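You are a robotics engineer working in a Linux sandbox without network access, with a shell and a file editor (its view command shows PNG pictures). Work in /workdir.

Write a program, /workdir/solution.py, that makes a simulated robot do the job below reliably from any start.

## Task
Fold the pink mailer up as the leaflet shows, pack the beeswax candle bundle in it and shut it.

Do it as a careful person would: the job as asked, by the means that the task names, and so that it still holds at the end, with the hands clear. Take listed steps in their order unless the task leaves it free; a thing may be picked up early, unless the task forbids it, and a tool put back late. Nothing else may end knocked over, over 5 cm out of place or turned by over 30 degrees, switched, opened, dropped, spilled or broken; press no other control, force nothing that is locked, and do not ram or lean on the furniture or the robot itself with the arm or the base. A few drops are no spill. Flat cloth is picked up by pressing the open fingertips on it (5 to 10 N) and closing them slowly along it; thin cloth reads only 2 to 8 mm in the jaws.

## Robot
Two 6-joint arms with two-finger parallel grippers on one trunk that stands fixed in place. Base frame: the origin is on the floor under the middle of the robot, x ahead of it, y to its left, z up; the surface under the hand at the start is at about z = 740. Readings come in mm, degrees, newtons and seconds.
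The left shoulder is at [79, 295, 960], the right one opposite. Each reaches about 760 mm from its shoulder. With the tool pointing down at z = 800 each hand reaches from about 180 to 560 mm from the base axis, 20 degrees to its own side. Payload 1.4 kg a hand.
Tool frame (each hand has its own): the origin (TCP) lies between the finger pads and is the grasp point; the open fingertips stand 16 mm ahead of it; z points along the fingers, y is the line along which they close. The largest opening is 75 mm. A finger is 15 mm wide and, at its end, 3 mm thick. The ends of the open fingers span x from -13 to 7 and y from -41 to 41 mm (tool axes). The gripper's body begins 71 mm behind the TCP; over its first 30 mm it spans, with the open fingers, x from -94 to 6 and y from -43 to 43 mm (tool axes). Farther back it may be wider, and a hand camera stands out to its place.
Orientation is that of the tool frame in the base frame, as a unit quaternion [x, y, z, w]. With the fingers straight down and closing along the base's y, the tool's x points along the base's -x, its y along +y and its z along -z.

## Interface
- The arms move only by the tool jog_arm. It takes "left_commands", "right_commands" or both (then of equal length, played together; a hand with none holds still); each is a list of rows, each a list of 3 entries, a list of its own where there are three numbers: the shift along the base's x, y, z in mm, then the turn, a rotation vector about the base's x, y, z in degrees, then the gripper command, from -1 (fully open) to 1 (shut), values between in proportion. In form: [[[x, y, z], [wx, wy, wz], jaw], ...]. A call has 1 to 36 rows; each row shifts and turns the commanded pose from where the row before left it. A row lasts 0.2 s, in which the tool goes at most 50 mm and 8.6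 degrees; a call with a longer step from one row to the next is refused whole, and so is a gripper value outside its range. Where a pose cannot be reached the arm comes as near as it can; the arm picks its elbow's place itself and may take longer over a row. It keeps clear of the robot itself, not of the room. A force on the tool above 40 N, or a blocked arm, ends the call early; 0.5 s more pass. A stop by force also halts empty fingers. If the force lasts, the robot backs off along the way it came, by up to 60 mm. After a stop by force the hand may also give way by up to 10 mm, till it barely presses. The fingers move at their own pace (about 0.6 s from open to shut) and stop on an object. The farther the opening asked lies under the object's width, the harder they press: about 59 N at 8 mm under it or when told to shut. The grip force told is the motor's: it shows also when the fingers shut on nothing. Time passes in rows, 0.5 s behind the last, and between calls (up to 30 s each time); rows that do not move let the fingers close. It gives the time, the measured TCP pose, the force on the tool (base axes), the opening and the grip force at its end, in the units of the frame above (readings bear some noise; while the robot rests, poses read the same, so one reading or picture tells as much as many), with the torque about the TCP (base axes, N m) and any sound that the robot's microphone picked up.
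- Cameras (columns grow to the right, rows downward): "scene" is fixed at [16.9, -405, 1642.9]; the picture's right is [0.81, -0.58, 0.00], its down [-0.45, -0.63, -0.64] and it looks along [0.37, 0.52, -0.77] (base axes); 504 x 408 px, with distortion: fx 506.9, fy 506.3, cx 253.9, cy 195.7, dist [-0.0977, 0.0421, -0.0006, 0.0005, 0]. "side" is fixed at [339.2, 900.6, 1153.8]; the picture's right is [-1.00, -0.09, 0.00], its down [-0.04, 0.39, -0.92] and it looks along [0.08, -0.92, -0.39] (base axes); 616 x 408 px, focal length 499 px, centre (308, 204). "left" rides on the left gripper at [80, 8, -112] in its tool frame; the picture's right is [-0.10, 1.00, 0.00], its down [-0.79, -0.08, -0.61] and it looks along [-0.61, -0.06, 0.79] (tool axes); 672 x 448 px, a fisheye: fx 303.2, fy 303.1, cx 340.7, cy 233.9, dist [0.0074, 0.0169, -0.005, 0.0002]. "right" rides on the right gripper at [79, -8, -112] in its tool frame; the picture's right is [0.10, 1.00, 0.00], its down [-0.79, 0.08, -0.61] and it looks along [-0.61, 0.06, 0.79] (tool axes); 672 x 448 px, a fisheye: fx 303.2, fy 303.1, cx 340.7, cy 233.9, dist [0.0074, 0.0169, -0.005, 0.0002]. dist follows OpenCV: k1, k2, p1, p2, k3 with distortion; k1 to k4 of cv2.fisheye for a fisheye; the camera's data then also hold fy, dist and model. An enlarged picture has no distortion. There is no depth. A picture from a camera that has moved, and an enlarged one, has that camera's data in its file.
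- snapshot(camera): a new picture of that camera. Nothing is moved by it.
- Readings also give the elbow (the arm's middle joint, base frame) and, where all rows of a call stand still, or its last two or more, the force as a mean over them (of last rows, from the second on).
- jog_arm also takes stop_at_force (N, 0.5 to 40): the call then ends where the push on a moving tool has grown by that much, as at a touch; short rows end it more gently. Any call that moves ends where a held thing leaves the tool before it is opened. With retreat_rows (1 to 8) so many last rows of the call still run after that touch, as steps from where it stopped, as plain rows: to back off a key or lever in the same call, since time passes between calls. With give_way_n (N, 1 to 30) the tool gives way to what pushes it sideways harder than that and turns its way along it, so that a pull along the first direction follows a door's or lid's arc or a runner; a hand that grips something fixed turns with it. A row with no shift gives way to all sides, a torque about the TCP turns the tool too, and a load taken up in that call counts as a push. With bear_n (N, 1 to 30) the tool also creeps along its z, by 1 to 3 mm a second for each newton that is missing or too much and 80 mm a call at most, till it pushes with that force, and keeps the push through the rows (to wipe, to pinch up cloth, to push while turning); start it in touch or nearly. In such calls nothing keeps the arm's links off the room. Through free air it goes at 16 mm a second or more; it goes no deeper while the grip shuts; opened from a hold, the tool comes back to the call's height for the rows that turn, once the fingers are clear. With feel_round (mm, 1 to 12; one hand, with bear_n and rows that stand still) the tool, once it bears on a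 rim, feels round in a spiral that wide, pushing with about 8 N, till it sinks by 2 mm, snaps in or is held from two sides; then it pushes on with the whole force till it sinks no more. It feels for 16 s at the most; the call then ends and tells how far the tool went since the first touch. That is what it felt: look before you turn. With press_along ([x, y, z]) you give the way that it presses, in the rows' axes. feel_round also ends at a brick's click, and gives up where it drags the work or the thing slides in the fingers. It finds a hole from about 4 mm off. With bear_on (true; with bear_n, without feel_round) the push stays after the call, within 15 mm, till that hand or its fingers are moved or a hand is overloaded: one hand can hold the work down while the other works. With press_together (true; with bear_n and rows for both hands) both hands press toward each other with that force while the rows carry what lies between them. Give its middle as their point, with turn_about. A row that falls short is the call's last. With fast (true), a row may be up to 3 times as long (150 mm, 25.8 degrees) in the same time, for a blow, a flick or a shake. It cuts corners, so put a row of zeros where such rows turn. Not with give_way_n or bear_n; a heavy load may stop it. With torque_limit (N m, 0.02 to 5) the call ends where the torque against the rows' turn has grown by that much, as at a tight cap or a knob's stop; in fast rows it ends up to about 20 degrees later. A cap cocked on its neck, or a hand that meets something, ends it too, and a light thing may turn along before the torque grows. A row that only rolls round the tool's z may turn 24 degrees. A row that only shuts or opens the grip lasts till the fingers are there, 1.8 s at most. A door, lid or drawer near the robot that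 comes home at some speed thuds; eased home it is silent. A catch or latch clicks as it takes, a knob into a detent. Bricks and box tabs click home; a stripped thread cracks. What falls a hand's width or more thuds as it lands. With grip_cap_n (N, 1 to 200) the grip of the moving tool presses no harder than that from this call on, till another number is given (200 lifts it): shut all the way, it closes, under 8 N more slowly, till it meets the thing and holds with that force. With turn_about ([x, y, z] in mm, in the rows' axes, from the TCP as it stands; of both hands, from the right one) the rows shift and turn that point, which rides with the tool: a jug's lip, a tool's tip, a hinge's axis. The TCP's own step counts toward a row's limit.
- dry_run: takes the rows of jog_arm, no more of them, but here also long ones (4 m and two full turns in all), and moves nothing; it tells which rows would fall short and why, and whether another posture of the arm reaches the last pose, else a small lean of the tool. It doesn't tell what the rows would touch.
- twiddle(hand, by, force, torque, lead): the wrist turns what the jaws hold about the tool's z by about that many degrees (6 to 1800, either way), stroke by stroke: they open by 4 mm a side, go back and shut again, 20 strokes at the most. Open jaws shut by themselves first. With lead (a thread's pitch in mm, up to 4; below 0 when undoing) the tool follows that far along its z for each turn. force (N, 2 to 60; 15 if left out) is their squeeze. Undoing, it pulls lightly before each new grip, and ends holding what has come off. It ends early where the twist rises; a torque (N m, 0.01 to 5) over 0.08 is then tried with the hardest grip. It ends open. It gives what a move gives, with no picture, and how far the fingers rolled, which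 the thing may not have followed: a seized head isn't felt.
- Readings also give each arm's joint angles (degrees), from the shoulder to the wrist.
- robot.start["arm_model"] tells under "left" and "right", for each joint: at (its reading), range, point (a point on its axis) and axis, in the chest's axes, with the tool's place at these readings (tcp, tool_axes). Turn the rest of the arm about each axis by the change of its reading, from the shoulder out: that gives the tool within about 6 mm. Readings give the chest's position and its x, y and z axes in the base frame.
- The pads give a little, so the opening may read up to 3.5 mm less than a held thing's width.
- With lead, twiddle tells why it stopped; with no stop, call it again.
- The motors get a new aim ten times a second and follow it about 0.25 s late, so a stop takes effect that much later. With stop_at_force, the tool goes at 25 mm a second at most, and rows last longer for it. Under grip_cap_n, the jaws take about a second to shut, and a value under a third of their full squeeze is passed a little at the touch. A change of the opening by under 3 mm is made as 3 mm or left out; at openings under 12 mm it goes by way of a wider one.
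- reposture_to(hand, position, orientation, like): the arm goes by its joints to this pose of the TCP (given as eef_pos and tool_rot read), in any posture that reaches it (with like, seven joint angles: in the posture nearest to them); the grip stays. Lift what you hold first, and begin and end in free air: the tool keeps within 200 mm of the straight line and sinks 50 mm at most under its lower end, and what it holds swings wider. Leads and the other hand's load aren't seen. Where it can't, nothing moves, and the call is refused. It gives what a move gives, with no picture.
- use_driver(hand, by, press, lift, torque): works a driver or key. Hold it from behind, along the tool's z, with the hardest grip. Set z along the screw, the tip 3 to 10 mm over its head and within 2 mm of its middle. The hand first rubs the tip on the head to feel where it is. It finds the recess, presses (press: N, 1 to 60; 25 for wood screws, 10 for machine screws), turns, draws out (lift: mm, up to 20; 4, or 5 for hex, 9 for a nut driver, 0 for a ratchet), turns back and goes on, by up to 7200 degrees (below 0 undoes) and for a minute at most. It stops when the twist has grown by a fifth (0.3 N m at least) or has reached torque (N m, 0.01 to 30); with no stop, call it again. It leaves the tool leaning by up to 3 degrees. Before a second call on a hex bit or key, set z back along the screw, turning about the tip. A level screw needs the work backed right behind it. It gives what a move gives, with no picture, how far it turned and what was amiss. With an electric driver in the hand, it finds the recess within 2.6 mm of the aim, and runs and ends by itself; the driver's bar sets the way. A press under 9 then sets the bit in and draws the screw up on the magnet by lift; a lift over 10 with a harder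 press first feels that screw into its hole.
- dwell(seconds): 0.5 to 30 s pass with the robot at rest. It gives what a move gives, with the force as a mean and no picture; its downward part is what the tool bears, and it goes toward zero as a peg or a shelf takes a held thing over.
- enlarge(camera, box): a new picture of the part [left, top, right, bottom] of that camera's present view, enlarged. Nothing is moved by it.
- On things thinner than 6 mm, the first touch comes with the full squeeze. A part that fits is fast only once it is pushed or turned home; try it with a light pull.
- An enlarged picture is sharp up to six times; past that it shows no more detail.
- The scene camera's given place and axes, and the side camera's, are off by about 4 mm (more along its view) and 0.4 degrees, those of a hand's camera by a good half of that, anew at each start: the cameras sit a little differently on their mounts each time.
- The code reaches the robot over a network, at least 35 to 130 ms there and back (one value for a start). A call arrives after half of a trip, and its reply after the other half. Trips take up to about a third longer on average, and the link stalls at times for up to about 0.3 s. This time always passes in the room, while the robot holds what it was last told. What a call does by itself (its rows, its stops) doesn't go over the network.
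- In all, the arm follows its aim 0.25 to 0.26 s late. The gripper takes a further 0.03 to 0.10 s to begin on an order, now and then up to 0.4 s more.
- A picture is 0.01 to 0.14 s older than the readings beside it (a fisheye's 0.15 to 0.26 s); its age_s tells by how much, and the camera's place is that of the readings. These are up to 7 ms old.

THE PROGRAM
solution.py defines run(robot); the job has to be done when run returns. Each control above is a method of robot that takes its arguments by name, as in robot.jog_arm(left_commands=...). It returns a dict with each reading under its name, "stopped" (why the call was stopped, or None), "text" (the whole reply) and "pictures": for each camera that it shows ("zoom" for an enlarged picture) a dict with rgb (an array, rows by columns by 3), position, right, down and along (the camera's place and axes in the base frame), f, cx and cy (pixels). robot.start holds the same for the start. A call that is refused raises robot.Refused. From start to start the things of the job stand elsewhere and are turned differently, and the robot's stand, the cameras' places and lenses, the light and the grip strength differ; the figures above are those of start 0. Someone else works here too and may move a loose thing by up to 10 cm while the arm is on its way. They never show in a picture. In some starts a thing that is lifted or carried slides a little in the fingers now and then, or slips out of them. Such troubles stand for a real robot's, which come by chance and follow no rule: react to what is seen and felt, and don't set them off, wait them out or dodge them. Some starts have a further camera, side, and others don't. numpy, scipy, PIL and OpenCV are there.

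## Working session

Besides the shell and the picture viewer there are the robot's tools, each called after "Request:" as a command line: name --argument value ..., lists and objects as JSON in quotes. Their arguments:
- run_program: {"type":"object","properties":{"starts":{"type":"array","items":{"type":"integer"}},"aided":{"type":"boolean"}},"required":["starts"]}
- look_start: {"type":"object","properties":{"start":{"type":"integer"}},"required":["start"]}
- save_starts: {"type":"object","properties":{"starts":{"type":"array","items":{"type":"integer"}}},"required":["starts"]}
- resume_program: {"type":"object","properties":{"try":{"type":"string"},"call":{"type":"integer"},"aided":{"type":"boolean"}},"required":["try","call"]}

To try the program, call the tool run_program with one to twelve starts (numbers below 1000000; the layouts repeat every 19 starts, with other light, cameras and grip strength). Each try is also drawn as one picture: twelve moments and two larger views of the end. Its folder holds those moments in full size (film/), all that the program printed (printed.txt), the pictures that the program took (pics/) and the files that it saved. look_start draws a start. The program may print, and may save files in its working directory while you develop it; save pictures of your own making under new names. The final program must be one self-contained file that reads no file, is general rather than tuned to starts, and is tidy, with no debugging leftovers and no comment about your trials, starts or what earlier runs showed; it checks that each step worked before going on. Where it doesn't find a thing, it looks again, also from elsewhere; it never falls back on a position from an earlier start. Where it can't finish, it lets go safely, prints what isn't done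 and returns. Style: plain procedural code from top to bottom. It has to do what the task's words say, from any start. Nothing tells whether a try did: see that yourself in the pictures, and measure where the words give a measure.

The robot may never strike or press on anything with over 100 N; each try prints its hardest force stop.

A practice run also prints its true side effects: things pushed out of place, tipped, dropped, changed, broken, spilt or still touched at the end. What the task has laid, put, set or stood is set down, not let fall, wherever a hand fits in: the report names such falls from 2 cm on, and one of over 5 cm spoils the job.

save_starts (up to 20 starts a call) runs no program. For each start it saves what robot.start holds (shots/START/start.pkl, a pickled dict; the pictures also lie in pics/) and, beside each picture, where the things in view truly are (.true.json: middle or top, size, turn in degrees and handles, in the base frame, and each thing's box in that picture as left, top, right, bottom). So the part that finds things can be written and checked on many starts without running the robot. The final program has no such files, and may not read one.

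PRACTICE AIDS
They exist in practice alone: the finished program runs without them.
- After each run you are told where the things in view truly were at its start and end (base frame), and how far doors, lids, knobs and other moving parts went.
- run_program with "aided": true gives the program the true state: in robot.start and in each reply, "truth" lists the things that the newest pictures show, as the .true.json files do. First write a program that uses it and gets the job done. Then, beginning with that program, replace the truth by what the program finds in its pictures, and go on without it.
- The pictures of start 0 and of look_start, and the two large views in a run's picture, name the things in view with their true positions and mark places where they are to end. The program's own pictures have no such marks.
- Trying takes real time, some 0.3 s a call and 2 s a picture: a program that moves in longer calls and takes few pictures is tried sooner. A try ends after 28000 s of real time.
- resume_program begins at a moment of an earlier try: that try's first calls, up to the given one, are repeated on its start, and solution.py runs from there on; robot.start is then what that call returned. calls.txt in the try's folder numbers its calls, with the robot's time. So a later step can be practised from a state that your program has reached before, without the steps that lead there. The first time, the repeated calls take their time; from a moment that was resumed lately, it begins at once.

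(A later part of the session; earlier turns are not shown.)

```bash
cd /workdir && cat src/e_job.py
```

```text
# ---------------------------------------------------------------- the job

def recover(*names):
    """After a failed deed both hands let go and look; the named folds may have gone anywhere."""
    for hand in ARM:
        move({hand: [raised(hand, 1, min(opening(hand) + 25, 75) * (opening(hand) > 0.8))]}, rest=3, grip_cap_n=200)
    for hand in ARM:
        let_go(hand)
    S["hold"] = None
    bent("lid", angle("lid"), 3, 8)
    for name in names:
        expect(name, angle(name), 30)
    for hand in ARM:
        move({hand: [pose((310, sign(hand) * 240, 925), yawed(-30 * sign(hand)) @ DOWN)]}, rest=2)
        look(hand)
    park()


def ensure(what, done, deed, *args, folds=()):
    """Repeats a deed, each time from how things are then seen to be, till it is done."""
    for _ in range(7):
        if done():
            return
        try:
            deed(*args)
        except Trouble as trouble:
            print(f"{what}: {trouble}")
            show('trouble')  #D
            recover(*folds)
    if not done():
        raise Trouble(what + " did not work")


def fold_to(name, least, deed, *args):
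    ensure("folding the " + name, lambda: angle(name) >= least, deed, *args, folds=[name])


def find_mailer():
    """Finds the blank and the table's near edge, which sets the two places where the mailer is worked on."""
    move({hand: [parked(hand)] for hand in ARM}, rest=2)
    expect("place", (350, 120, 0), 0)
    scene = take_picture("scene")
    if not (see(scene) or see(take_picture("left")) or see(take_picture("right"))):
        raise Trouble("the flat mailer is not seen")
    points, _, table = top_view(scene, 0)
    edge = points[table][:, 0].min()
    S.update(across=(max(edge + 30, 300), 60, 0), facing=(max(edge + 75, 376), 0, -90), hold=None, done=set())
    print(edge, EDGE.get(layout()))  #D


def calibrate():
    """Each hand views the blank from several sides, which tells the errors of its camera and joints."""
    for hand in ARM:
        k = sign(hand)
        for shift, roll, lean in (((-10, 30, 130), -25, (-10, 0)), ((0, 60, 100), -95, (0, 25)),
                                  ((-20, 0, 110), -55, (-15, -10)), ((0, 80, 140), 5, (-10, 20))):
            x, y, z = box_frame()[1] + np.array(shift) * [1, k, 1]
            tool = turned(cross(UP, (lean[0], k * lean[1], 0))) @ yawed(k * roll) @ DOWN
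            views = [pose((np.clip(x, 330, 390), k * (max(k * y, -40) + nearer), z), tool, 75) for nearer in (0, 40, 80, 120)]
            for view in [view for view in views if within_reach(hand, [view])][:1]:
                move({hand: [view]}, rest=2, free=True)
                picture = take_picture(hand)
                see_fingertips(picture)
                follow(picture)
        move({hand: [parked(hand)]})


def clear_bundle():
    """Lays the bundle aside, out of the way of the blank."""
    S["aside"] = np.array([S["facing"][0] + 14, -350])
    ensure("laying the bundle aside", lambda: "aside" in S["done"], set_aside)
    park()


def lies_at(station):
    off = value("place") - station
    return np.linalg.norm(off[:2]) < 22 and abs(wrap(off[2])) < 8


def fetch_blank():
    """Slides the blank on by a raised flap or, where none is in reach, draws it nearer."""
    park()
    choice = choose_handle(S["across"])
    if not choice:
        handle, spot = ((0, -54, 0), (300, 80, TABLE)) if value("place")[2] > -72 else ((85, 167, 0), (375, 60, TABLE))
        shift = spot - from_box(handle)
        shift *= min(1, 75 / np.linalg.norm(shift))
        hand = drag_blank(shift)
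        expect("place", value("place") + [*0.9 * shift[:2], 0], [10, 10, 4])
        look(hand)
        return
    hand, flap, rise = choice
    ignore(flap['name'])  #D
    fold_to(flap["name"], 28, pinch_up, hand, flap, rise)
    carry(hand, flap, S["across"])
    if flap["name"] != "front":
        ensure("flattening the " + flap["name"], lambda: angle(flap["name"]) < 28, flatten, hand, flap)


def bring_blank():
    ensure("fetching the blank", lambda: lies_at(S["across"]), fetch_blank)
    park()


def raise_front():
    ignore('front')  #D
    fold_to("front", 76, fold_front)


def raise_back():
    ignore('tuck')  #D
    fold_to("back", 72, fold_back)


def turn_mailer():
    ignore('front')  #D
    ensure("turning the mailer", lambda: lies_at(S["facing"]), carry, "left", flap_at("front", 25, 0), S["facing"])


def fold_ears():
    ignore('back ear', 'front ear')  #D
    for side in (1, -1):
        for wall in ("back", "front"):
            fold_to(named(side, wall + " ear"), 72, fold_ear, side, wall)
            fold_to(wall, 79, square_wall, side, wall)


def close_side(side):
    """Rolls a side wall over its ears till its tabs have clicked into the base."""
    ignore('outer', 'top', 'inner')  #D
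    fold_to(named(side, "outer"), 24, lift_side, side)
    roll_side(side)
    if click_side(side):
        S["done"].add(side)


def close_sides():
    for side in (-1, 1):
        ensure(f"locking the {worker(side)} wall", lambda: side in S["done"], close_side, side,
               folds=[named(side, part) for part in ("outer", "top", "inner")])


def fold_lid_flaps():
    ignore('right wing')  #D
    fold_to("right wing", 82, fold_wing, 1)
    ignore('tuck')  #D
    fold_to("tuck", 36, fold_tuck)
    ignore('left wing')  #D
    fold_to("left wing", 82, fold_wing, -1)


def pack_bundle():
    park()
    ensure("packing the bundle", lambda: "packed" in S["done"], pack)


def close_mailer():
    ignore('lid', 'tuck')  #D
    shut_lid()
```

```bash
cd /workdir && cat src/d_steps.py
```

```text
# ---------------------------------------------------------------- small deeds

def bent(name, degrees, spread, shaken=3):
    """A flap has been worked on, which may also have shifted the mailer."""
    for flap in FOLDS:
        expect(flap, angle(flap), 1.5)
    expect(name, degrees, spread)
    expect("place", value("place"), np.array([1, 1, 0.4]) * shaken)


def hover(hand, aim):
    """Takes the hand to a pose over the mailer and looks, till the mailer is found to lie still."""
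    for _ in range(3):
        goal = aim()
        higher = max(aimed(hand)["tip"][2] - goal["tip"][2] - 40, 0)
        above = [pose(goal["tip"] + part * higher * UP, goal["tool"], goal["gap"]) for part in (1, 0.6, 0.3)]
        move({hand: [step for step in above if within_reach(hand, [step])][:1] + [goal]}, rest=2, free=True)
        if look(hand) < 12:
            return
    raise Trouble("the mailer does not stay in place")


def hold(hand, side, point, roll, lean, press=20, floor=0):
    """Presses the fingers on the card or the table, so that the other hand can work on the mailer."""
    aside = np.array(point) + 0.2 * np.array(lean)
    hover(hand, lambda: at(side, (*aside, 100), roll, lean))
    move({hand: [at(side, (*aside, floor + 25), roll, lean)]}, step=20)
    move({hand: [at(side, (*point, floor + 7), roll, lean)]}, step=7, free=True)
    move({hand: [at(side, (*point, floor + 2), roll, lean, push=(0, 0, -press))]}, step=3)
    print('hold', err(hand))  #D


def stroke(hand, path, press):
    """The poses that take pressed fingers along a path on the table, flat side first, or None out of reach."""
    ways = np.gradient(path, axis=0)
    ways /= np.linalg.norm(ways, axis=1)[:, None]
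    rear = np.degrees(np.arctan2(*-ways.mean(0)[1::-1]))
    for heading in rear + np.array([0, 30, -30, 60, -60, 90, -90, 120, -120]):
        goals = [standing(hand, point, heading, press * (0.55 * way - UP)) for point, way in zip(path, ways)]
        above = [pose(goal["tip"] + 60 * UP, goal["tool"]) for goal in (goals[0], goals[-1])]
        if within_reach(hand, above + goals):
            return goals
    return None


def slide(hand, goals):
    """Sets the fingers down at the first of these poses, takes them through the others and lifts them."""
    tip, tool, push = goals[0]["tip"], goals[0]["tool"], goals[0]["push"]
    move({hand: [pose(tip + 60 * UP, tool, 0), pose(tip + 25 * UP, tool)]})
    move({hand: [pose(tip + 6 * UP, tool)]}, step=7, free=True)
    move({hand: [pose(tip, tool, push=push * [0, 0, 1, 0, 0, 0])]}, step=3)
    print('z', end=' ')  #D
    for k in range(1, len(goals), 2):
        print((measured(hand)[0][2] - TABLE).round(1), end=' ')  #D
        move({hand: goals[k:k + 2]}, step=10)
    print((measured(hand)[0][2] - TABLE).round(1), err(hand))  #D
    move({hand: [raised(hand, 1), raised(hand, 60)]})


def drag_blank(shift):
    """Draws the flat blank over the table, pressing on its middle line."""
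    spots = from_box([(0, v, 2) for v in (0, 30, 80, 130, 170)])
    for part in (1, 0.6, 0.3):
        for spot in spots[np.argsort(abs(spots[:, 0] + shift[0] / 2 - 350))]:
            hand = "left" if spot[1] + part * shift[1] / 2 > 0 else "right"
            goals = stroke(hand, np.linspace(spot, spot + part * shift, 5), 12)
            if goals:
                slide(hand, goals)
                return hand
    raise Trouble("the blank lies out of reach")


def let_go(hand):
    """Takes the push off, draws the fingers back along their length and parks the hand."""
    now = aimed(hand)
    clear = pose(now["tip"] + 15 * UP, now["tool"])
    drawn = pose(clear["tip"] + 50 * UP - 60 * now["tool"][:, 2], now["tool"])
    move({hand: [raised(hand, 1), clear, drawn, parked(hand)]})


def park():
    """Takes both hands away, the one that holds the mailer down last."""
    for hand in sorted(ARM, key=lambda name: ARM[name]["push"].any()):
        if ARM[hand]["push"].any():
            let_go(hand)
        elif np.linalg.norm(aimed(hand)["tip"] - parked(hand)["tip"]) > 30:
            move({hand: [parked(hand)]})
    S["hold"] = None


def pinch_pose(flap, tilt, gap, z, press=0, share=1.0, inset=17, inward=0):
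    out = flap["out"]
    return at(1, (*(flap["crease"] - inset * out), z), flap["roll"], -tilt * out, gap, -out, (*-inward * out, -press), share)


def pinch_up(hand, flap, rise):
    """Raises a flap some way: one finger stands on the card behind the crease, the other takes the edge up."""
    wide = flap["length"] + 23
    hover(hand, lambda: pinch_pose(flap, 0, wide, 70))
    start = max(angle(flap["name"]), 0)
    span = flap["length"] * cos(start) - start / 15
    move({hand: [pinch_pose(flap, -2, wide, 25)]})
    move({hand: [pinch_pose(flap, -2, wide, 7)]}, step=7, free=True)
    move({hand: [pinch_pose(flap, -2, wide, 3), pinch_pose(flap, -2, wide, 1, 10, 0.5)]}, step=3)
    pressed = pinch_pose(flap, -2, span + 17, 1, PRESS, 0.72, inward=3)
    move({hand: [pinch_pose(flap, -2, span + 17, 1, 10, 0.5), pressed]})
    move({hand: [dict(pressed, gap=span + 10)]}, rest=0, grip_cap_n=15)
    print(f"w{opening(hand)-span:.1f},g{S['reading'][hand+'_finger_force']:.0f}", err(hand), end=' ')  #D
    bent(flap["name"], start + 22, 15)
    move({hand: [dict(pinch_pose(flap, tilt, span + 12 * cos(tilt), 1, PRESS - tilt / 12, 1, 12, max(5 - tilt / 5, 0)),
                      gap=span - 1 - min(tilt / 3.5, 9)) for tilt in rise * sin(np.linspace(5, 90, 16))]}, rest=0)
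    print(f"w{opening(hand)-span:.1f},g{S['reading'][hand+'_finger_force']:.0f},a{tru(flap['name']):.0f}")  #D
    move({hand: [pinch_pose(flap, rise, wide - 5, 1, 8, 1, 12), pinch_pose(flap, rise - 5, wide, 1, 3, 1, 12)]},
         rest=2, grip_cap_n=200)
    move({hand: [pinch_pose(flap, rise - 5, wide, 4, inset=12), pinch_pose(flap, rise / 2, wide, 70, inset=4)]}, rest=2)
    if MOCK(): value(flap["name"])[:] = 31  #D
    look(hand)
    show('pinched')  #D


def over_bundle(centre, heading, lean, height, gap=None):
    """The right hand's pose across a bundle whose one end points along the heading."""
    return pose((*centre, TABLE + height), yawed(heading) @ turned([0, lean, 0]) @ DOWN, gap)


def easy_grip(bundle):
    """The heading and lean in which the right hand reaches a bundle best."""
    centre, yaw = bundle["centre"], bundle["yaw"]
    outward = np.degrees(np.arctan2(centre[1] + 300, centre[0] - 60))
    heading = outward / 2 + wrap(2 * (yaw - outward / 2)) / 2
    lean = np.clip((340 - centre[0]) / 3, 0, 30) * cos(heading)
    return heading, lean - np.clip((np.hypot(centre[0] - 60, centre[1] + 300) - 430) / 3, 0, 30) * cos(heading - outward)


def search_bundle():
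    """Looks for the bundle with the fixed camera and, failing that, with the right hand from several places."""
    bundle = find_bundle(take_picture("scene"))
    for y, heading in ((-340, 0), (-200, -30), (-200, 30), (-60, 30)):
        if not bundle:
            move({"right": [pose((300, y, 930), yawed(heading) @ DOWN, 75)]}, rest=2, free=True)
            bundle = find_bundle(take_picture("right"))
    if not bundle:
        raise Trouble("the bundle is not seen")
    return bundle


def grip_bundle(grip_at):
    """Brings the hand down round the bundle and shuts it; grip_at gives the pose at a height."""
    move({"right": [grip_at(50)]}, free=True)
    move({"right": [grip_at(8)]}, step=12)
    if measured("right")[0][2] > aimed("right")["tip"][2] + 9:
        raise Trouble("a finger came down on the bundle")
    move({"right": [raised("right", 0, 0)]}, rest=6, grip_cap_n=15)
    print('bundle grip', opening("right"))  #D
    move({"right": [raised("right", 27)]}, step=15, holding=True)


def take_bundle(grip_for):
    """Looks at the bundle from above, grips it across its middle and lifts it; gives the hand's lean."""
    bundle = search_bundle()
    for _ in range(4):
        heading, lean = grip_for(bundle)
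        spot = bundle["centre"] + (lean - 10) * np.array([cos(heading), sin(heading)])
        move({"right": [over_bundle(spot, heading, lean, 85, 75)]}, rest=2, free=True)
        last, bundle = bundle, find_bundle(take_picture("right")) or search_bundle()
        print('bundle', bundle['centre'], round(bundle['yaw']), bundle['whole'], S['true']['bundle'])  #D
        if bundle["whole"] and np.linalg.norm(bundle["centre"] - last["centre"]) < 20:
            break
    heading, lean = grip_for(bundle)
    grip_bundle(lambda height: over_bundle(bundle["centre"], heading, lean, height, 75))
    return lean


def put_bundle(grip):
    """Lowers the bundle to where the hand has that pose, and lets go."""
    move({"right": [lifted(grip, 28), lifted(grip, 14)]}, step=20, holding=True)
    if not 44 < opening("right") < 58 and not MOCK():
        raise Trouble("the bundle is not in the hand")
    move({"right": [grip]}, step=6)
    move({"right": [dict(grip, gap=60)]}, rest=3, grip_cap_n=200)
    move({"right": [raised("right", 45)]}, step=15)


def set_aside():
    put_bundle(over_bundle(S["aside"], 0, take_bundle(easy_grip), 7))
    S["done"].add("aside")


def in_mailer(point, gap=None):
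    return at(1, point, 180, (20, -11), gap)


def pack():
    take_bundle(lambda seen: (20 + wrap(2 * (seen["yaw"] - 20)) / 2, -20))
    move({"right": [in_mailer(point) for point in ((200, -30, 35), (150, -30, 78), (0, -30, 78), (0, 7, 78))]},
         step=20, holding=True)
    put_bundle(in_mailer((0, 7, 11)))
    move({"right": [raised("right", 30), at(1, (10, -35, 120), 180, (20, -20), 60)]}, rest=2)
    look("right");b=find_bundle(take_picture("right"));print('packed',b and (to_box(np.r_[b['centre'],0])[:2],b['yaw'],b['whole']),to_box(np.array(S['true']['bundle'][:3])))  #D
    move({"right": [at(1, (20, 0, 230), 180, (25, -25), 46)]})
    S["done"].add("packed")


def flap_at(name, along, roll):
    """The place on a flap of the flat blank where a hand works, and the hand's roll there."""
    panel = PANELS[name]
    out = cross(UP, panel["axis"])[:2]
    crease = panel["crease"][:2] + along * abs(panel["axis"][:2])
    return dict(name=name, crease=crease, out=out, length=((panel["outline"] - crease) @ out).max(), roll=roll)


def on_flap(flap, radius, degrees, gap=None, press=0):
    """Fingers in line with a flap that stands at that angle, their tips at that distance from its crease."""
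    point = (*(flap["crease"] + radius * cos(degrees) * flap["out"]), CARD + radius * sin(degrees))
    return at(1, point, flap["roll"], (90 - degrees) * flap["out"], gap, push=(0, 0, -press))


def stand_up(hand, flap):
    """Shuts upright fingers on a raised flap and rises with it; gives the tips' distance from the crease."""
    length, start = flap["length"], angle(flap["name"])
    depth = min(length * sin(start) - 3.5, 24)

    def grip(degrees, gap, spare, z=0):
        point = flap["crease"] + (length * cos(degrees) + spare - gap / 2) * flap["out"]
        return at(1, (*point, CARD / 2 + length * sin(degrees) - depth + z), flap["roll"], gap=gap)

    hover(hand, lambda: grip(start, 66, 12, 65))
    move({hand: [grip(start, 66, 12, 25)]})
    move({hand: [grip(start, 66, 12)]}, step=6, free=True)
    widest = depth * cos(start) / sin(start) + 4
    way = [grip(start, gap, (gap - widest) / 5) for gap in np.linspace(66, widest, 5)[1:]]
    for gap in np.arange(widest - 4, 13, -4):
        way.append(dict(grip(np.degrees(np.arctan2(depth, gap - 3)), gap, 0, 1), gap=gap - 3))
    move({hand: way + [on_flap(flap, length - depth, 90, 0)]}, step=5, rest=3)
    print(err(hand))  #D
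    if opening(hand) < 0.8:
        raise Trouble(f"the fingers missed the {flap['name']}")
    return length - depth


def carry_poses(grip, goal):
    """The poses that take a grip on the mailer along as the mailer goes to a new place (x, y, yaw)."""
    turn = wrap(goal[2] - value("place")[2])
    end = np.array([*goal[:2], TABLE]) + yawed(turn) @ (grip["tip"] - box_frame()[1])
    return [pose(grip["tip"] + part * (end - grip["tip"]), yawed(part * turn) @ grip["tool"]) for part in np.linspace(0, 1, 7)]


def choose_handle(station):
    """A hand and a place on a flap that serve to raise that flap and to carry the blank by it."""
    if value("place")[2] > -72:
        flaps = [flap_at("front", along, 0) for along in (25, -25, 50, -50, 72)]
    else:
        flaps = [flap_at("right wing", 167, 90), flap_at("right back ear", 76, 90)]
    for rise in (50, 44, 38):
        for flap in flaps:
            goals = [pinch_pose(flap, 0, 70, 70), pinch_pose(flap, -2, 66, 1, PRESS, 0.7),
                     pinch_pose(flap, rise, 55, 1, PRESS, 1, 12), pinch_pose(flap, rise / 2, 75, 60, inset=4),
                     pinch_pose(flap, 0, 75, 65, inset=4), *carry_poses(on_flap(flap, 30, 90), station)]
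            for hand in ARM:
                if within_reach(hand, goals):
                    return hand, flap, rise
    return None


def carry(hand, flap, goal):
    """Slides the mailer to a new place (x, y, yaw) by a raised flap."""
    stand_up(hand, flap)
    move({hand: carry_poses(raised(hand, 2), goal)}, step=15, swivel=5)
    show('carried');print(err(hand))  #D
    now, out = aimed(hand), yawed(goal[2]) @ (*flap["out"], 0)
    move({hand: [pose(now["tip"] + 16 * out, now["tool"], 56)]}, step=6, rest=2)
    move({hand: [raised(hand, 65)]}, step=15)
    bent(flap["name"], max(angle(flap["name"]), 48), 6)
    expect("place", goal, [10, 10, 3])
    look(hand)


def fold_front():
    """Bends the front wall far over, so that it springs back to upright."""
    flap = flap_at("front", 25, 0)
    fold_to("front", 28, pinch_up, "left", flap, 50)
    radius = stand_up("left", flap)
    move({"left": [on_flap(flap, radius, a, None, (a - 80) / 14) for a in np.linspace(90, 150, 9)]}, swivel=4, rest=2)
    S["robot"].dwell(seconds=8)
    show('overfolded', only=('front',));print(err('left'))  #D
    move({"left": [on_flap(flap, radius, a) for a in np.linspace(150, 105, 7)]}, swivel=5, rest=0)
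    move({"left": [on_flap(flap, radius, 100, 50)]}, rest=2)
    move({"left": [raised("left", 65)]}, step=15, rest=2)
    bent("front", 85, 6, 6)
    for name in ("left front ear", "right front ear"):
        expect(name, -10, 5)
    look("left")


def on_tuck(radius, degrees, lean=0, force=0, gap=None):
    """The left hand's grip on the tuck where the back wall and lid stand at that angle."""
    way, finger = np.array([0, cos(degrees), sin(degrees)]), np.array([0, -sin(lean), cos(lean)])
    return at(1, (10, 54, CARD) + 155 * way + radius * finger, 0, (0, -lean), gap, push=force * cross((1, 0, 0), way))


def fold_back():
    """Swings the lid over by its tuck; the other hand holds the base down, then keeps it from sliding."""
    flap = flap_at("tuck", 10, 0)
    fold_to("tuck", 26, pinch_up, "left", flap, 44)
    hold("right", 1, (25, 28), 0, (0, -25))
    radius = stand_up("left", flap)
    move({"left": [on_tuck(radius, a, 0, min(a / 6, 2)) for a in range(0, 85, 6)]}, step=18, rest=0)
    move({"left": [on_tuck(radius, a) for a in range(78, 40, -6)]}, step=18)
< truncated lines 309-358 >
... "back" else -1
    up = np.array([0, k * cos(angle(wall)), sin(angle(wall))])
    outside = np.array([0, k * sin(angle(wall)), -cos(angle(wall))])
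    along = cos(degrees) * np.array([1, 0, 0]) - sin(degrees) * outside
    face = sin(degrees) * np.array([1, 0, 0]) + cos(degrees) * outside
    point = np.array([92.4, k * 54, CARD / 2]) + 32 * along + 14 * up + (7 + off) * face
    lean = (33, np.clip(12 - degrees / 2.2, -28, 12)) if wall == "back" else (32, degrees / 15 - 10)
    return at(side, point, 28, lean, push=-force * face * [1, 1, 0])


def fold_ear(side, wall):
    hand, name = worker(side), named(side, wall + " ear")
    hold_base(side)
    start = angle(name) - 4
    hover(hand, lambda: drawn_back(on_ear(side, wall, start, 14), 80))
    move({hand: [on_ear(side, wall, start, 14)]}, step=15, free=True)
    way = [on_ear(side, wall, a, force=min(1.5, (a - start) / 20)) for a in np.linspace(start, 148, 16)]
    move({hand: way}, step=8)
    show(name, only=(name, wall));print(err(hand))  #D
    S["robot"].dwell(seconds=4)
    move({hand: [on_ear(side, wall, a) for a in np.linspace(140, 80, 7)] + [on_ear(side, wall, 80, 25)]}, step=12)
    move({hand: [raised(hand, 70)]}, rest=2)
    bent(name, 86, 6, 1)
    expect(wall, angle(wall) - 5, 5)
    look(hand)


def flatten(hand, flap):
    """Presses a raised flap back on the table."""
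    spot = flap["crease"] + 0.65 * flap["length"] * cos(angle(flap["name"])) * flap["out"]
    move({hand: [at(1, (*spot, 70), flap["roll"]), at(1, (*spot, 30), flap["roll"])]})
    spot = flap["crease"] + 0.65 * flap["length"] * flap["out"]
    move({hand: [at(1, (*spot, 8), flap["roll"]), at(1, (*spot, 2), flap["roll"], push=(0, 0, -8))]}, step=5)
    S["robot"].dwell(seconds=6)
    move({hand: [raised(hand, 1), raised(hand, 70)]}, step=15, rest=2)
    bent(flap["name"], 20, 6)
    look(hand)


def ray(degrees):
    return np.array([cos(degrees), 0, sin(degrees)])


def under_side(side, degrees, off=0, height=0, push=(0, 0, 0)):
    """The outer finger's pad at the end of a side flap that stands at that angle."""
    point = (95.7 + off, 0, height) + np.interp(degrees, (20, 70), (108, 97)) * ray(degrees)
    return at(side, point, 90, (12, -degrees / 3.3), 45, (1, 0), push)


def lift_side(side):
    """Takes the end of a side flap up by the friction of a finger's pad."""
    hand, name = worker(side), named(side, "outer")
    hold_base(side)
    hover(hand, lambda: under_side(side, 0, 10, 70))
    move({hand: [under_side(side, 0, 10, 25)]})
    move({hand: [under_side(side, 0, 10, 6)]}, step=7, free=True)
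    move({hand: [under_side(side, 0, 10, 0, (0, 0, -4)), under_side(side, 0, push=(-7, 0, -3))]}, step=3)
    way = [under_side(side, a, push=(np.interp(a, (10, 70), (-7, -2)), 0, 0)) for a in range(2, 85, 4)]
    move({hand: way[:3]}, step=2, rest=0)
    move({hand: way[3:6]}, step=4, rest=0)
    move({hand: way[6:]}, step=8)
    show('lift', only=('outer', 'top', 'inner'))  #D
    move({hand: [under_side(side, a) for a in (70, 60, 50)] + [under_side(side, 45, 30)]}, step=15)
    move({hand: [raised(hand, 60)]}, rest=2)
    bent(name, 35, 10, 1)
    for part in ("top", "inner"):
        expect(named(side, part), 4, 4)
    look(hand)


def folded(side, name, point, folds):
    """Where a point of a panel lies with these folds; both points are mirrored in u where side is -1."""
    point = np.array(point) * [side, 1, 1]
    for hinge in hinges_of(name)[::-1]:
        panel = PANELS[hinge]
        fold = about(panel["axis"], np.radians(folds.get(hinge, angle(hinge))))
        point = panel["crease"] + fold @ (point - panel["crease"])
    return point * [side, 1, 1]


def behind_wall(side, wall, degrees, off=0):
    """Shut fingertips behind the end of the front wall, or behind the wing that the back wall carries."""
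    if wall == "front":
        return at(side, folded(side, wall, (86, -94, -5 - off), {wall: degrees}), 28, (33, -14))
    return at(side, folded(side, named(side, "wing"), (110, 150, -7 - off), {wall: degrees}), 28, (35, 0))


def square_wall(side, wall):
    """Pushes a wall upright again."""
    hold_base(side)
    hand, start = worker(side), angle(wall)
    hover(hand, lambda: drawn_back(behind_wall(side, wall, start, 16), 50))
    move({hand: [behind_wall(side, wall, start, 16)]}, step=15, free=True)
    move({hand: [behind_wall(side, wall, start), behind_wall(side, wall, 95, -2)]}, step=6, rest=2)
    show('squared', only=(wall, 'lid','wing'));print(err(hand))  #D
    move({hand: [behind_wall(side, wall, 80, 16), drawn_back(behind_wall(side, wall, 80, 16), 50)]}, step=12, rest=2)
    bent(wall, 84, 4, 1)
    expect(named(side, "wing"), angle(named(side, "wing")), 8)
    look(hand)


def on_side(side, outer, turn, radius, lean, spare, push=(0, 0), off=0):
    """The inner fingertip on a side flap that is turned in at its top; the outer pad is behind that crease."""
    reach = radius * ray(outer + turn) + (4.3 + off) * ray(outer + turn - 90)
    point = (95.7, -12, CARD / 2) + 51 * ray(outer) + reach
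    gap = max(1.5 + reach @ ray(180 - lean) + spare, 0)
    return at(side, point, 90, (lean, np.interp(lean, (24, 45), (-29, -16))), gap, (-1, 0), (push[0], 0, push[1]))


def over_side(side, turn):
    """The inner fingertip on the inner wall, rolled over by that angle; the outer one backs the outer wall."""
    point = (96, -12, 56) + 7 * ray(92 + turn / 2) + np.interp(turn, (110, 160), (37, 51)) * ray(90 + turn)
    lean = (np.interp(turn, (100, 165), (20, 3)), -29)
    return at(side, point, 90, lean, (97 - point[0]) / cos(lean[0]), (-1, 0), (-4, 0, -5))


def behind_side(side, outer, off=0):
    """The outer fingertip behind the outer wall, the inner one high over the inner wall."""
    point = (95.7, -12, CARD / 2) + 42 * ray(outer) + (2 + off) * ray(outer - 90)
    lean = np.interp(outer, (55, 90), (38, 24))
    return at(side, point, 90, (lean, np.interp(lean, (24, 45), (-29, -16))), 66, (1, 0))


def tip_side(side):
    """Stands the outer wall up and bends the wall's top down on the ears; gives how far the inner wall is over."""
    hand, start = worker(side), angle(named(side, "outer"))
    turn = angle(named(side, "top")) + angle(named(side, "inner"))
    if turn < 70:
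        hover(hand, lambda: lifted(on_side(side, start, turn, 45, 40, 0, off=25), 40))
        move({hand: [on_side(side, start, turn, 45, 40, 0, off=18)]}, step=15, free=True)
        way = [on_side(side, a, turn, 42, 40 - (a - start) / 3, 0) for a in np.linspace(start, 90, 7)]
        way += [on_side(side, 90, a, 40, 22, 20, -3 * ray(a)[::2]) for a in np.linspace(turn + 10, 85, 8)]
        spot, press = 74, 14
    else:
        hover(hand, lambda: lifted(behind_side(side, start, 16), 55))
        move({hand: [behind_side(side, start, 16)]}, step=15, free=True)
        way = [behind_side(side, a) for a in np.linspace(start, 90, 7)]
        spot, press = 85, 20
    move({hand: way}, step=6)
    show('over', only=SIDE);print(err(hand))  #D
    for height, force in ((58, 3), (54, press)):
        move({hand: [at(side, (spot, -12, height), 90, (32, -22), (99 - spot) / cos(32), (-1, 0), (-1, 0, -force))]}, rest=2)
    S["robot"].dwell(seconds=3)
    show('top', only=SIDE);print(err(hand))  #D
    return max(turn, 100)


def roll_side(side):
    """Rolls the inner wall over the ears and sets its tabs into the mouths of the slots."""
    hand = worker(side)
    hold_base(side)
    move({hand: [over_side(side, turn) for turn in np.linspace(min(tip_side(side), 150), 160, 7)]}, step=5, rest=0)
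    move({hand: [at(side, (83, -12, 7), 90, (0, -29), 28, push=(-4, 0, -6))]}, rest=2)
    show('deep', only=SIDE);print(err(hand))  #D
    move({hand: [at(side, (92, -12, 9), 90, (0, -26), 4)]}, step=3, rest=4)
    show('squeezed', only=SIDE[2:]);print(err(hand))  #D
    move({hand: [at(side, (88.5, -12, 9), 90, (0, -26), 4, (-1, 0), (6, 0, 0))]})
    for push in ((6, 0, 0), (9, 0, -8)):
        move({hand: [at(side, (88.5, -12, 9), 90, (-4, -26), 18, (-1, 0), push)]}, rest=4)
    show('dragged', only=SIDE[2:]);print(err(hand))  #D
    move({hand: [at(side, (86, -12, 9), 90, (2, -26), 22, (-1, 0))]}, rest=3)
    move({hand: [at(side, (92, -15, 65), 90, (0, -28), 36), at(side, (100, -15, 100), 90, (10, -25), 36)]}, step=15)
    bent("back", max(angle("back"), 84), 4, 1)
    expect("front", max(angle("front"), 84), 4)


def side_folds(side, *degrees):
    return {named(side, part): each for part, each in zip(("outer", "top", "inner", "front ear", "back ear"), degrees)}


def click_side(side):
    """Presses on top of the double wall, unless it has sprung open; tells whether its tabs clicked into the base."""
    hand, heard = worker(side), ""
    move({hand: [at(side, (88, -15, 100), 20, (10, -15))]}, rest=2, free=True)
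    look_which(hand, side_folds(side, 90, 77, 102, 90, 90), side_folds(side, 55, 45, 70))
    show('seated', only=SIDE)  #D
    if angle(named(side, "outer")) < 78:
        return False
    move({hand: [at(side, (88, -15, 62), 20, (10, -15))]}, step=7, free=True)
    for press in (6, 14):
        move({hand: [at(side, (88, -15, 54), 20, (10, -15), push=(0, 0, -press))]}, step=3, rest=2)
        heard += S["reading"]["text"]
        show(press, only=SIDE[2:]);print(err(hand))  #D
    move({hand: [raised(hand, 1), raised(hand, 50)]}, rest=2)
    for name, degrees in {**side_folds(side, 90, 86, 94), "front": 88, "back": 88}.items():
        expect(name, degrees, 3)
    return "click" in heard or MOCK()


def on_wing(side, degrees, off=0, force=0):
    """Shut fingertips low on the outer face of a lid wing that is turned in by that angle."""
    point = folded(side, named(side, "wing"), (112, 153, -6 - off), {named(side, "wing"): degrees})
    face = np.array([sin(degrees), cos(degrees), 0])
    return at(side, point, 28, (33, np.clip(12 - degrees / 2.6, -32, 12)), push=-force * face)


def fold_wing(side):
    hand, name = worker(side), named(side, "wing")
    hold_base(side)
    start = angle(name) - 4
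    hover(hand, lambda: drawn_back(on_wing(side, start, 14), 50))
    move({hand: [on_wing(side, start, 14)]}, step=15, free=True)
    way = [on_wing(side, a, force=min(3, (a - start) / 12)) for a in np.linspace(start, 172, 20)]
    for k in range(0, 20, 5):
        steer(hand, way[k:k + 5], 6)
        show(name, only=(name, 'lid'));print(err(hand),np.degrees(ARM[hand]['strain']))  #D
    S["robot"].dwell(seconds=5)
    ease(hand)
    move({hand: [on_wing(side, a) for a in np.linspace(150, 80, 7)] + [on_wing(side, 80, 25)]}, step=12)
    move({hand: [raised(hand, 40)]}, rest=2)
    bent(name, 90, 8, 1)
    look(hand)


def round_tuck(lid, tuck, gap=None, force=0, radius=25):
    """The right hand's fingers in line with the tuck, one on each face."""
    point = folded(1, "tuck", (55, 209.7 + radius, CARD / 2), {"lid": lid, "tuck": tuck})
    goal = at(1, point, 180, (38, 0), gap, push=(0, force, 0))
    return dict(goal, tool=turned(box_frame()[0][:, 0] * (angle("back") + lid + tuck - 90)) @ goal["tool"])


def fold_tuck():
    """Bends the tuck forward and the lid back."""
    hold_base(1)
    O=('lid','tuck','wing')  #D
    hover("right", lambda: round_tuck(angle("lid"), angle("tuck") + 14, 60, radius=62))
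    lid, tuck = angle("lid"), angle("tuck")
    move({"right": [round_tuck(lid, tuck + 10, 60)]}, step=10, free=True)
    move({"right": [round_tuck(lid, tuck + 10, 0)]}, rest=4)
    show('gripped',only=O);print(err('right'))  #D
    move({"right": [round_tuck(lid - a / 6, a, None, a / 30) for a in range(10, 61, 10)]}, step=8, swivel=4)
    show('leant',only=O);print(err('right'))  #D
    move({"right": [round_tuck(-a, 50 + a * 1.1, None, 4) for a in range(15, 46, 5)]}, step=8, swivel=4)
    show('back');print(err('right'))  #D
    S["robot"].dwell(seconds=5)
    move({"right": [round_tuck(-a, 10 + a * 2) for a in range(40, 19, -5)]}, step=10)
    move({"right": [round_tuck(-20, 50, 50)]}, rest=2)
    move({"right": [round_tuck(-20, 50, 50, radius=75)]}, step=12, rest=2)
    bent("lid", -18, 8, 1)
    expect("tuck", 48, 8)
    look("right")


def behind_corner(u, v, z, force=0):
    return at(-1, (u, v, z), 95, (50, 0), push=(0, -force, 0))


def back_stop():
    """Sets the left hand's fingers behind the mailer, so that it cannot slide away."""
    hover("left", lambda: behind_corner(130, 70, 75))
    move({"left": [behind_corner(110, 74, 42), behind_corner(74, 74, 30)]}, step=10, free=True)
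    move({"left": [behind_corner(74, 60, 30)]}, step=4, rest=2)
    bent("back", angle("back"), 0)


def on_lid(lid, tuck, force=0, press=0, off=0):
    """The right hand's near fingertip on the tuck's outer face; the far one is over the lid and may press on it."""
    point = folded(1, "tuck", (-40, 243, -off - np.interp(lid + tuck, (60, 150), (3, 0))), {"lid": lid, "tuck": tuck})
    way = angle("back") + lid + tuck
    lean = lid - np.degrees(np.arccos((33 * sin(tuck) + 2.5) / 46)) if press else 20
    goal = at(1, point, 180, (20, -lean), 46, (0, -1), (0, -force * sin(way), force * cos(way)))
    goal["push"] += at(1, point, 180, (20, -lean), 46, (0, 1), (0, -press * cos(lid), -press * sin(lid)))["push"]
    return goal


def atop_lid(lid, lean, press):
    """The right hand's far fingertip on the lid."""
    return at(1, folded(1, "lid", (-40, 170, -2), {"lid": lid}), 180, (20, lean), 46, (0, 1), (0, 0, -press))


def shut_lid():
    O=('lid','tuck','wing')  #D
    back_stop()
    show('stop');print(err('left'))  #D
    hover("right", lambda: lifted(on_lid(angle("lid"), angle("tuck"), off=12), 25))
    lid, tuck = angle("lid"), angle("tuck")
    move({"right": [on_lid(lid, tuck, off=12)]}, step=10, free=True)
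    move({"right": [on_lid(lid, tuck + 2, 1)]}, step=5)
    place, stop, backing = value("place").copy(), to_box(measured("left")[0])[1], aimed("left")
    for *stage, back in ((25, 64, 3, 0, 0), (42, 72, 3, 0, 0), (52, 85, 4, 0, 0), (56, 100, 5, 0, 2), (58, 113, 6, 1, 4),
                         (64, 113, 6, 3, 4), (72, 111, 6, 3, 4)):
        move({"left": [dict(backing, push=behind_corner(0, 0, 0, back)["push"])]}, rest=0)
        steer("right", [on_lid(*stage)], 7, 4)
        value("place")[:2] += (to_box(measured("left")[0])[1] - stop) * box_frame()[0][:2, 1]
        show(stage);print(err('right'),value('place')-place)  #D
    photo('lid',(0,-50,60),60,'scene')  #D
    move({"left": [backing], "right": [atop_lid(73, -15, 5)]}, rest=0)
    ease("right")
    move({"right": [atop_lid(76, 0, 6)]}, swivel=4)
    show('turned');print(err('right'))  #D
    move({"right": [atop_lid(91, 8, 10)]}, step=4, swivel=3)
    show('pressed');print(err('right'))  #D
    S["robot"].dwell(seconds=6)
    move({"right": [raised("right", 1), raised("right", 60)]}, step=10, rest=3)
    show('free')  #D
    move({"left": [behind_corner(80, 74, 32), behind_corner(130, 74, 75), parked("left")]})
    move({"right": [parked("right")]});S["robot"].dwell(seconds=20)
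```

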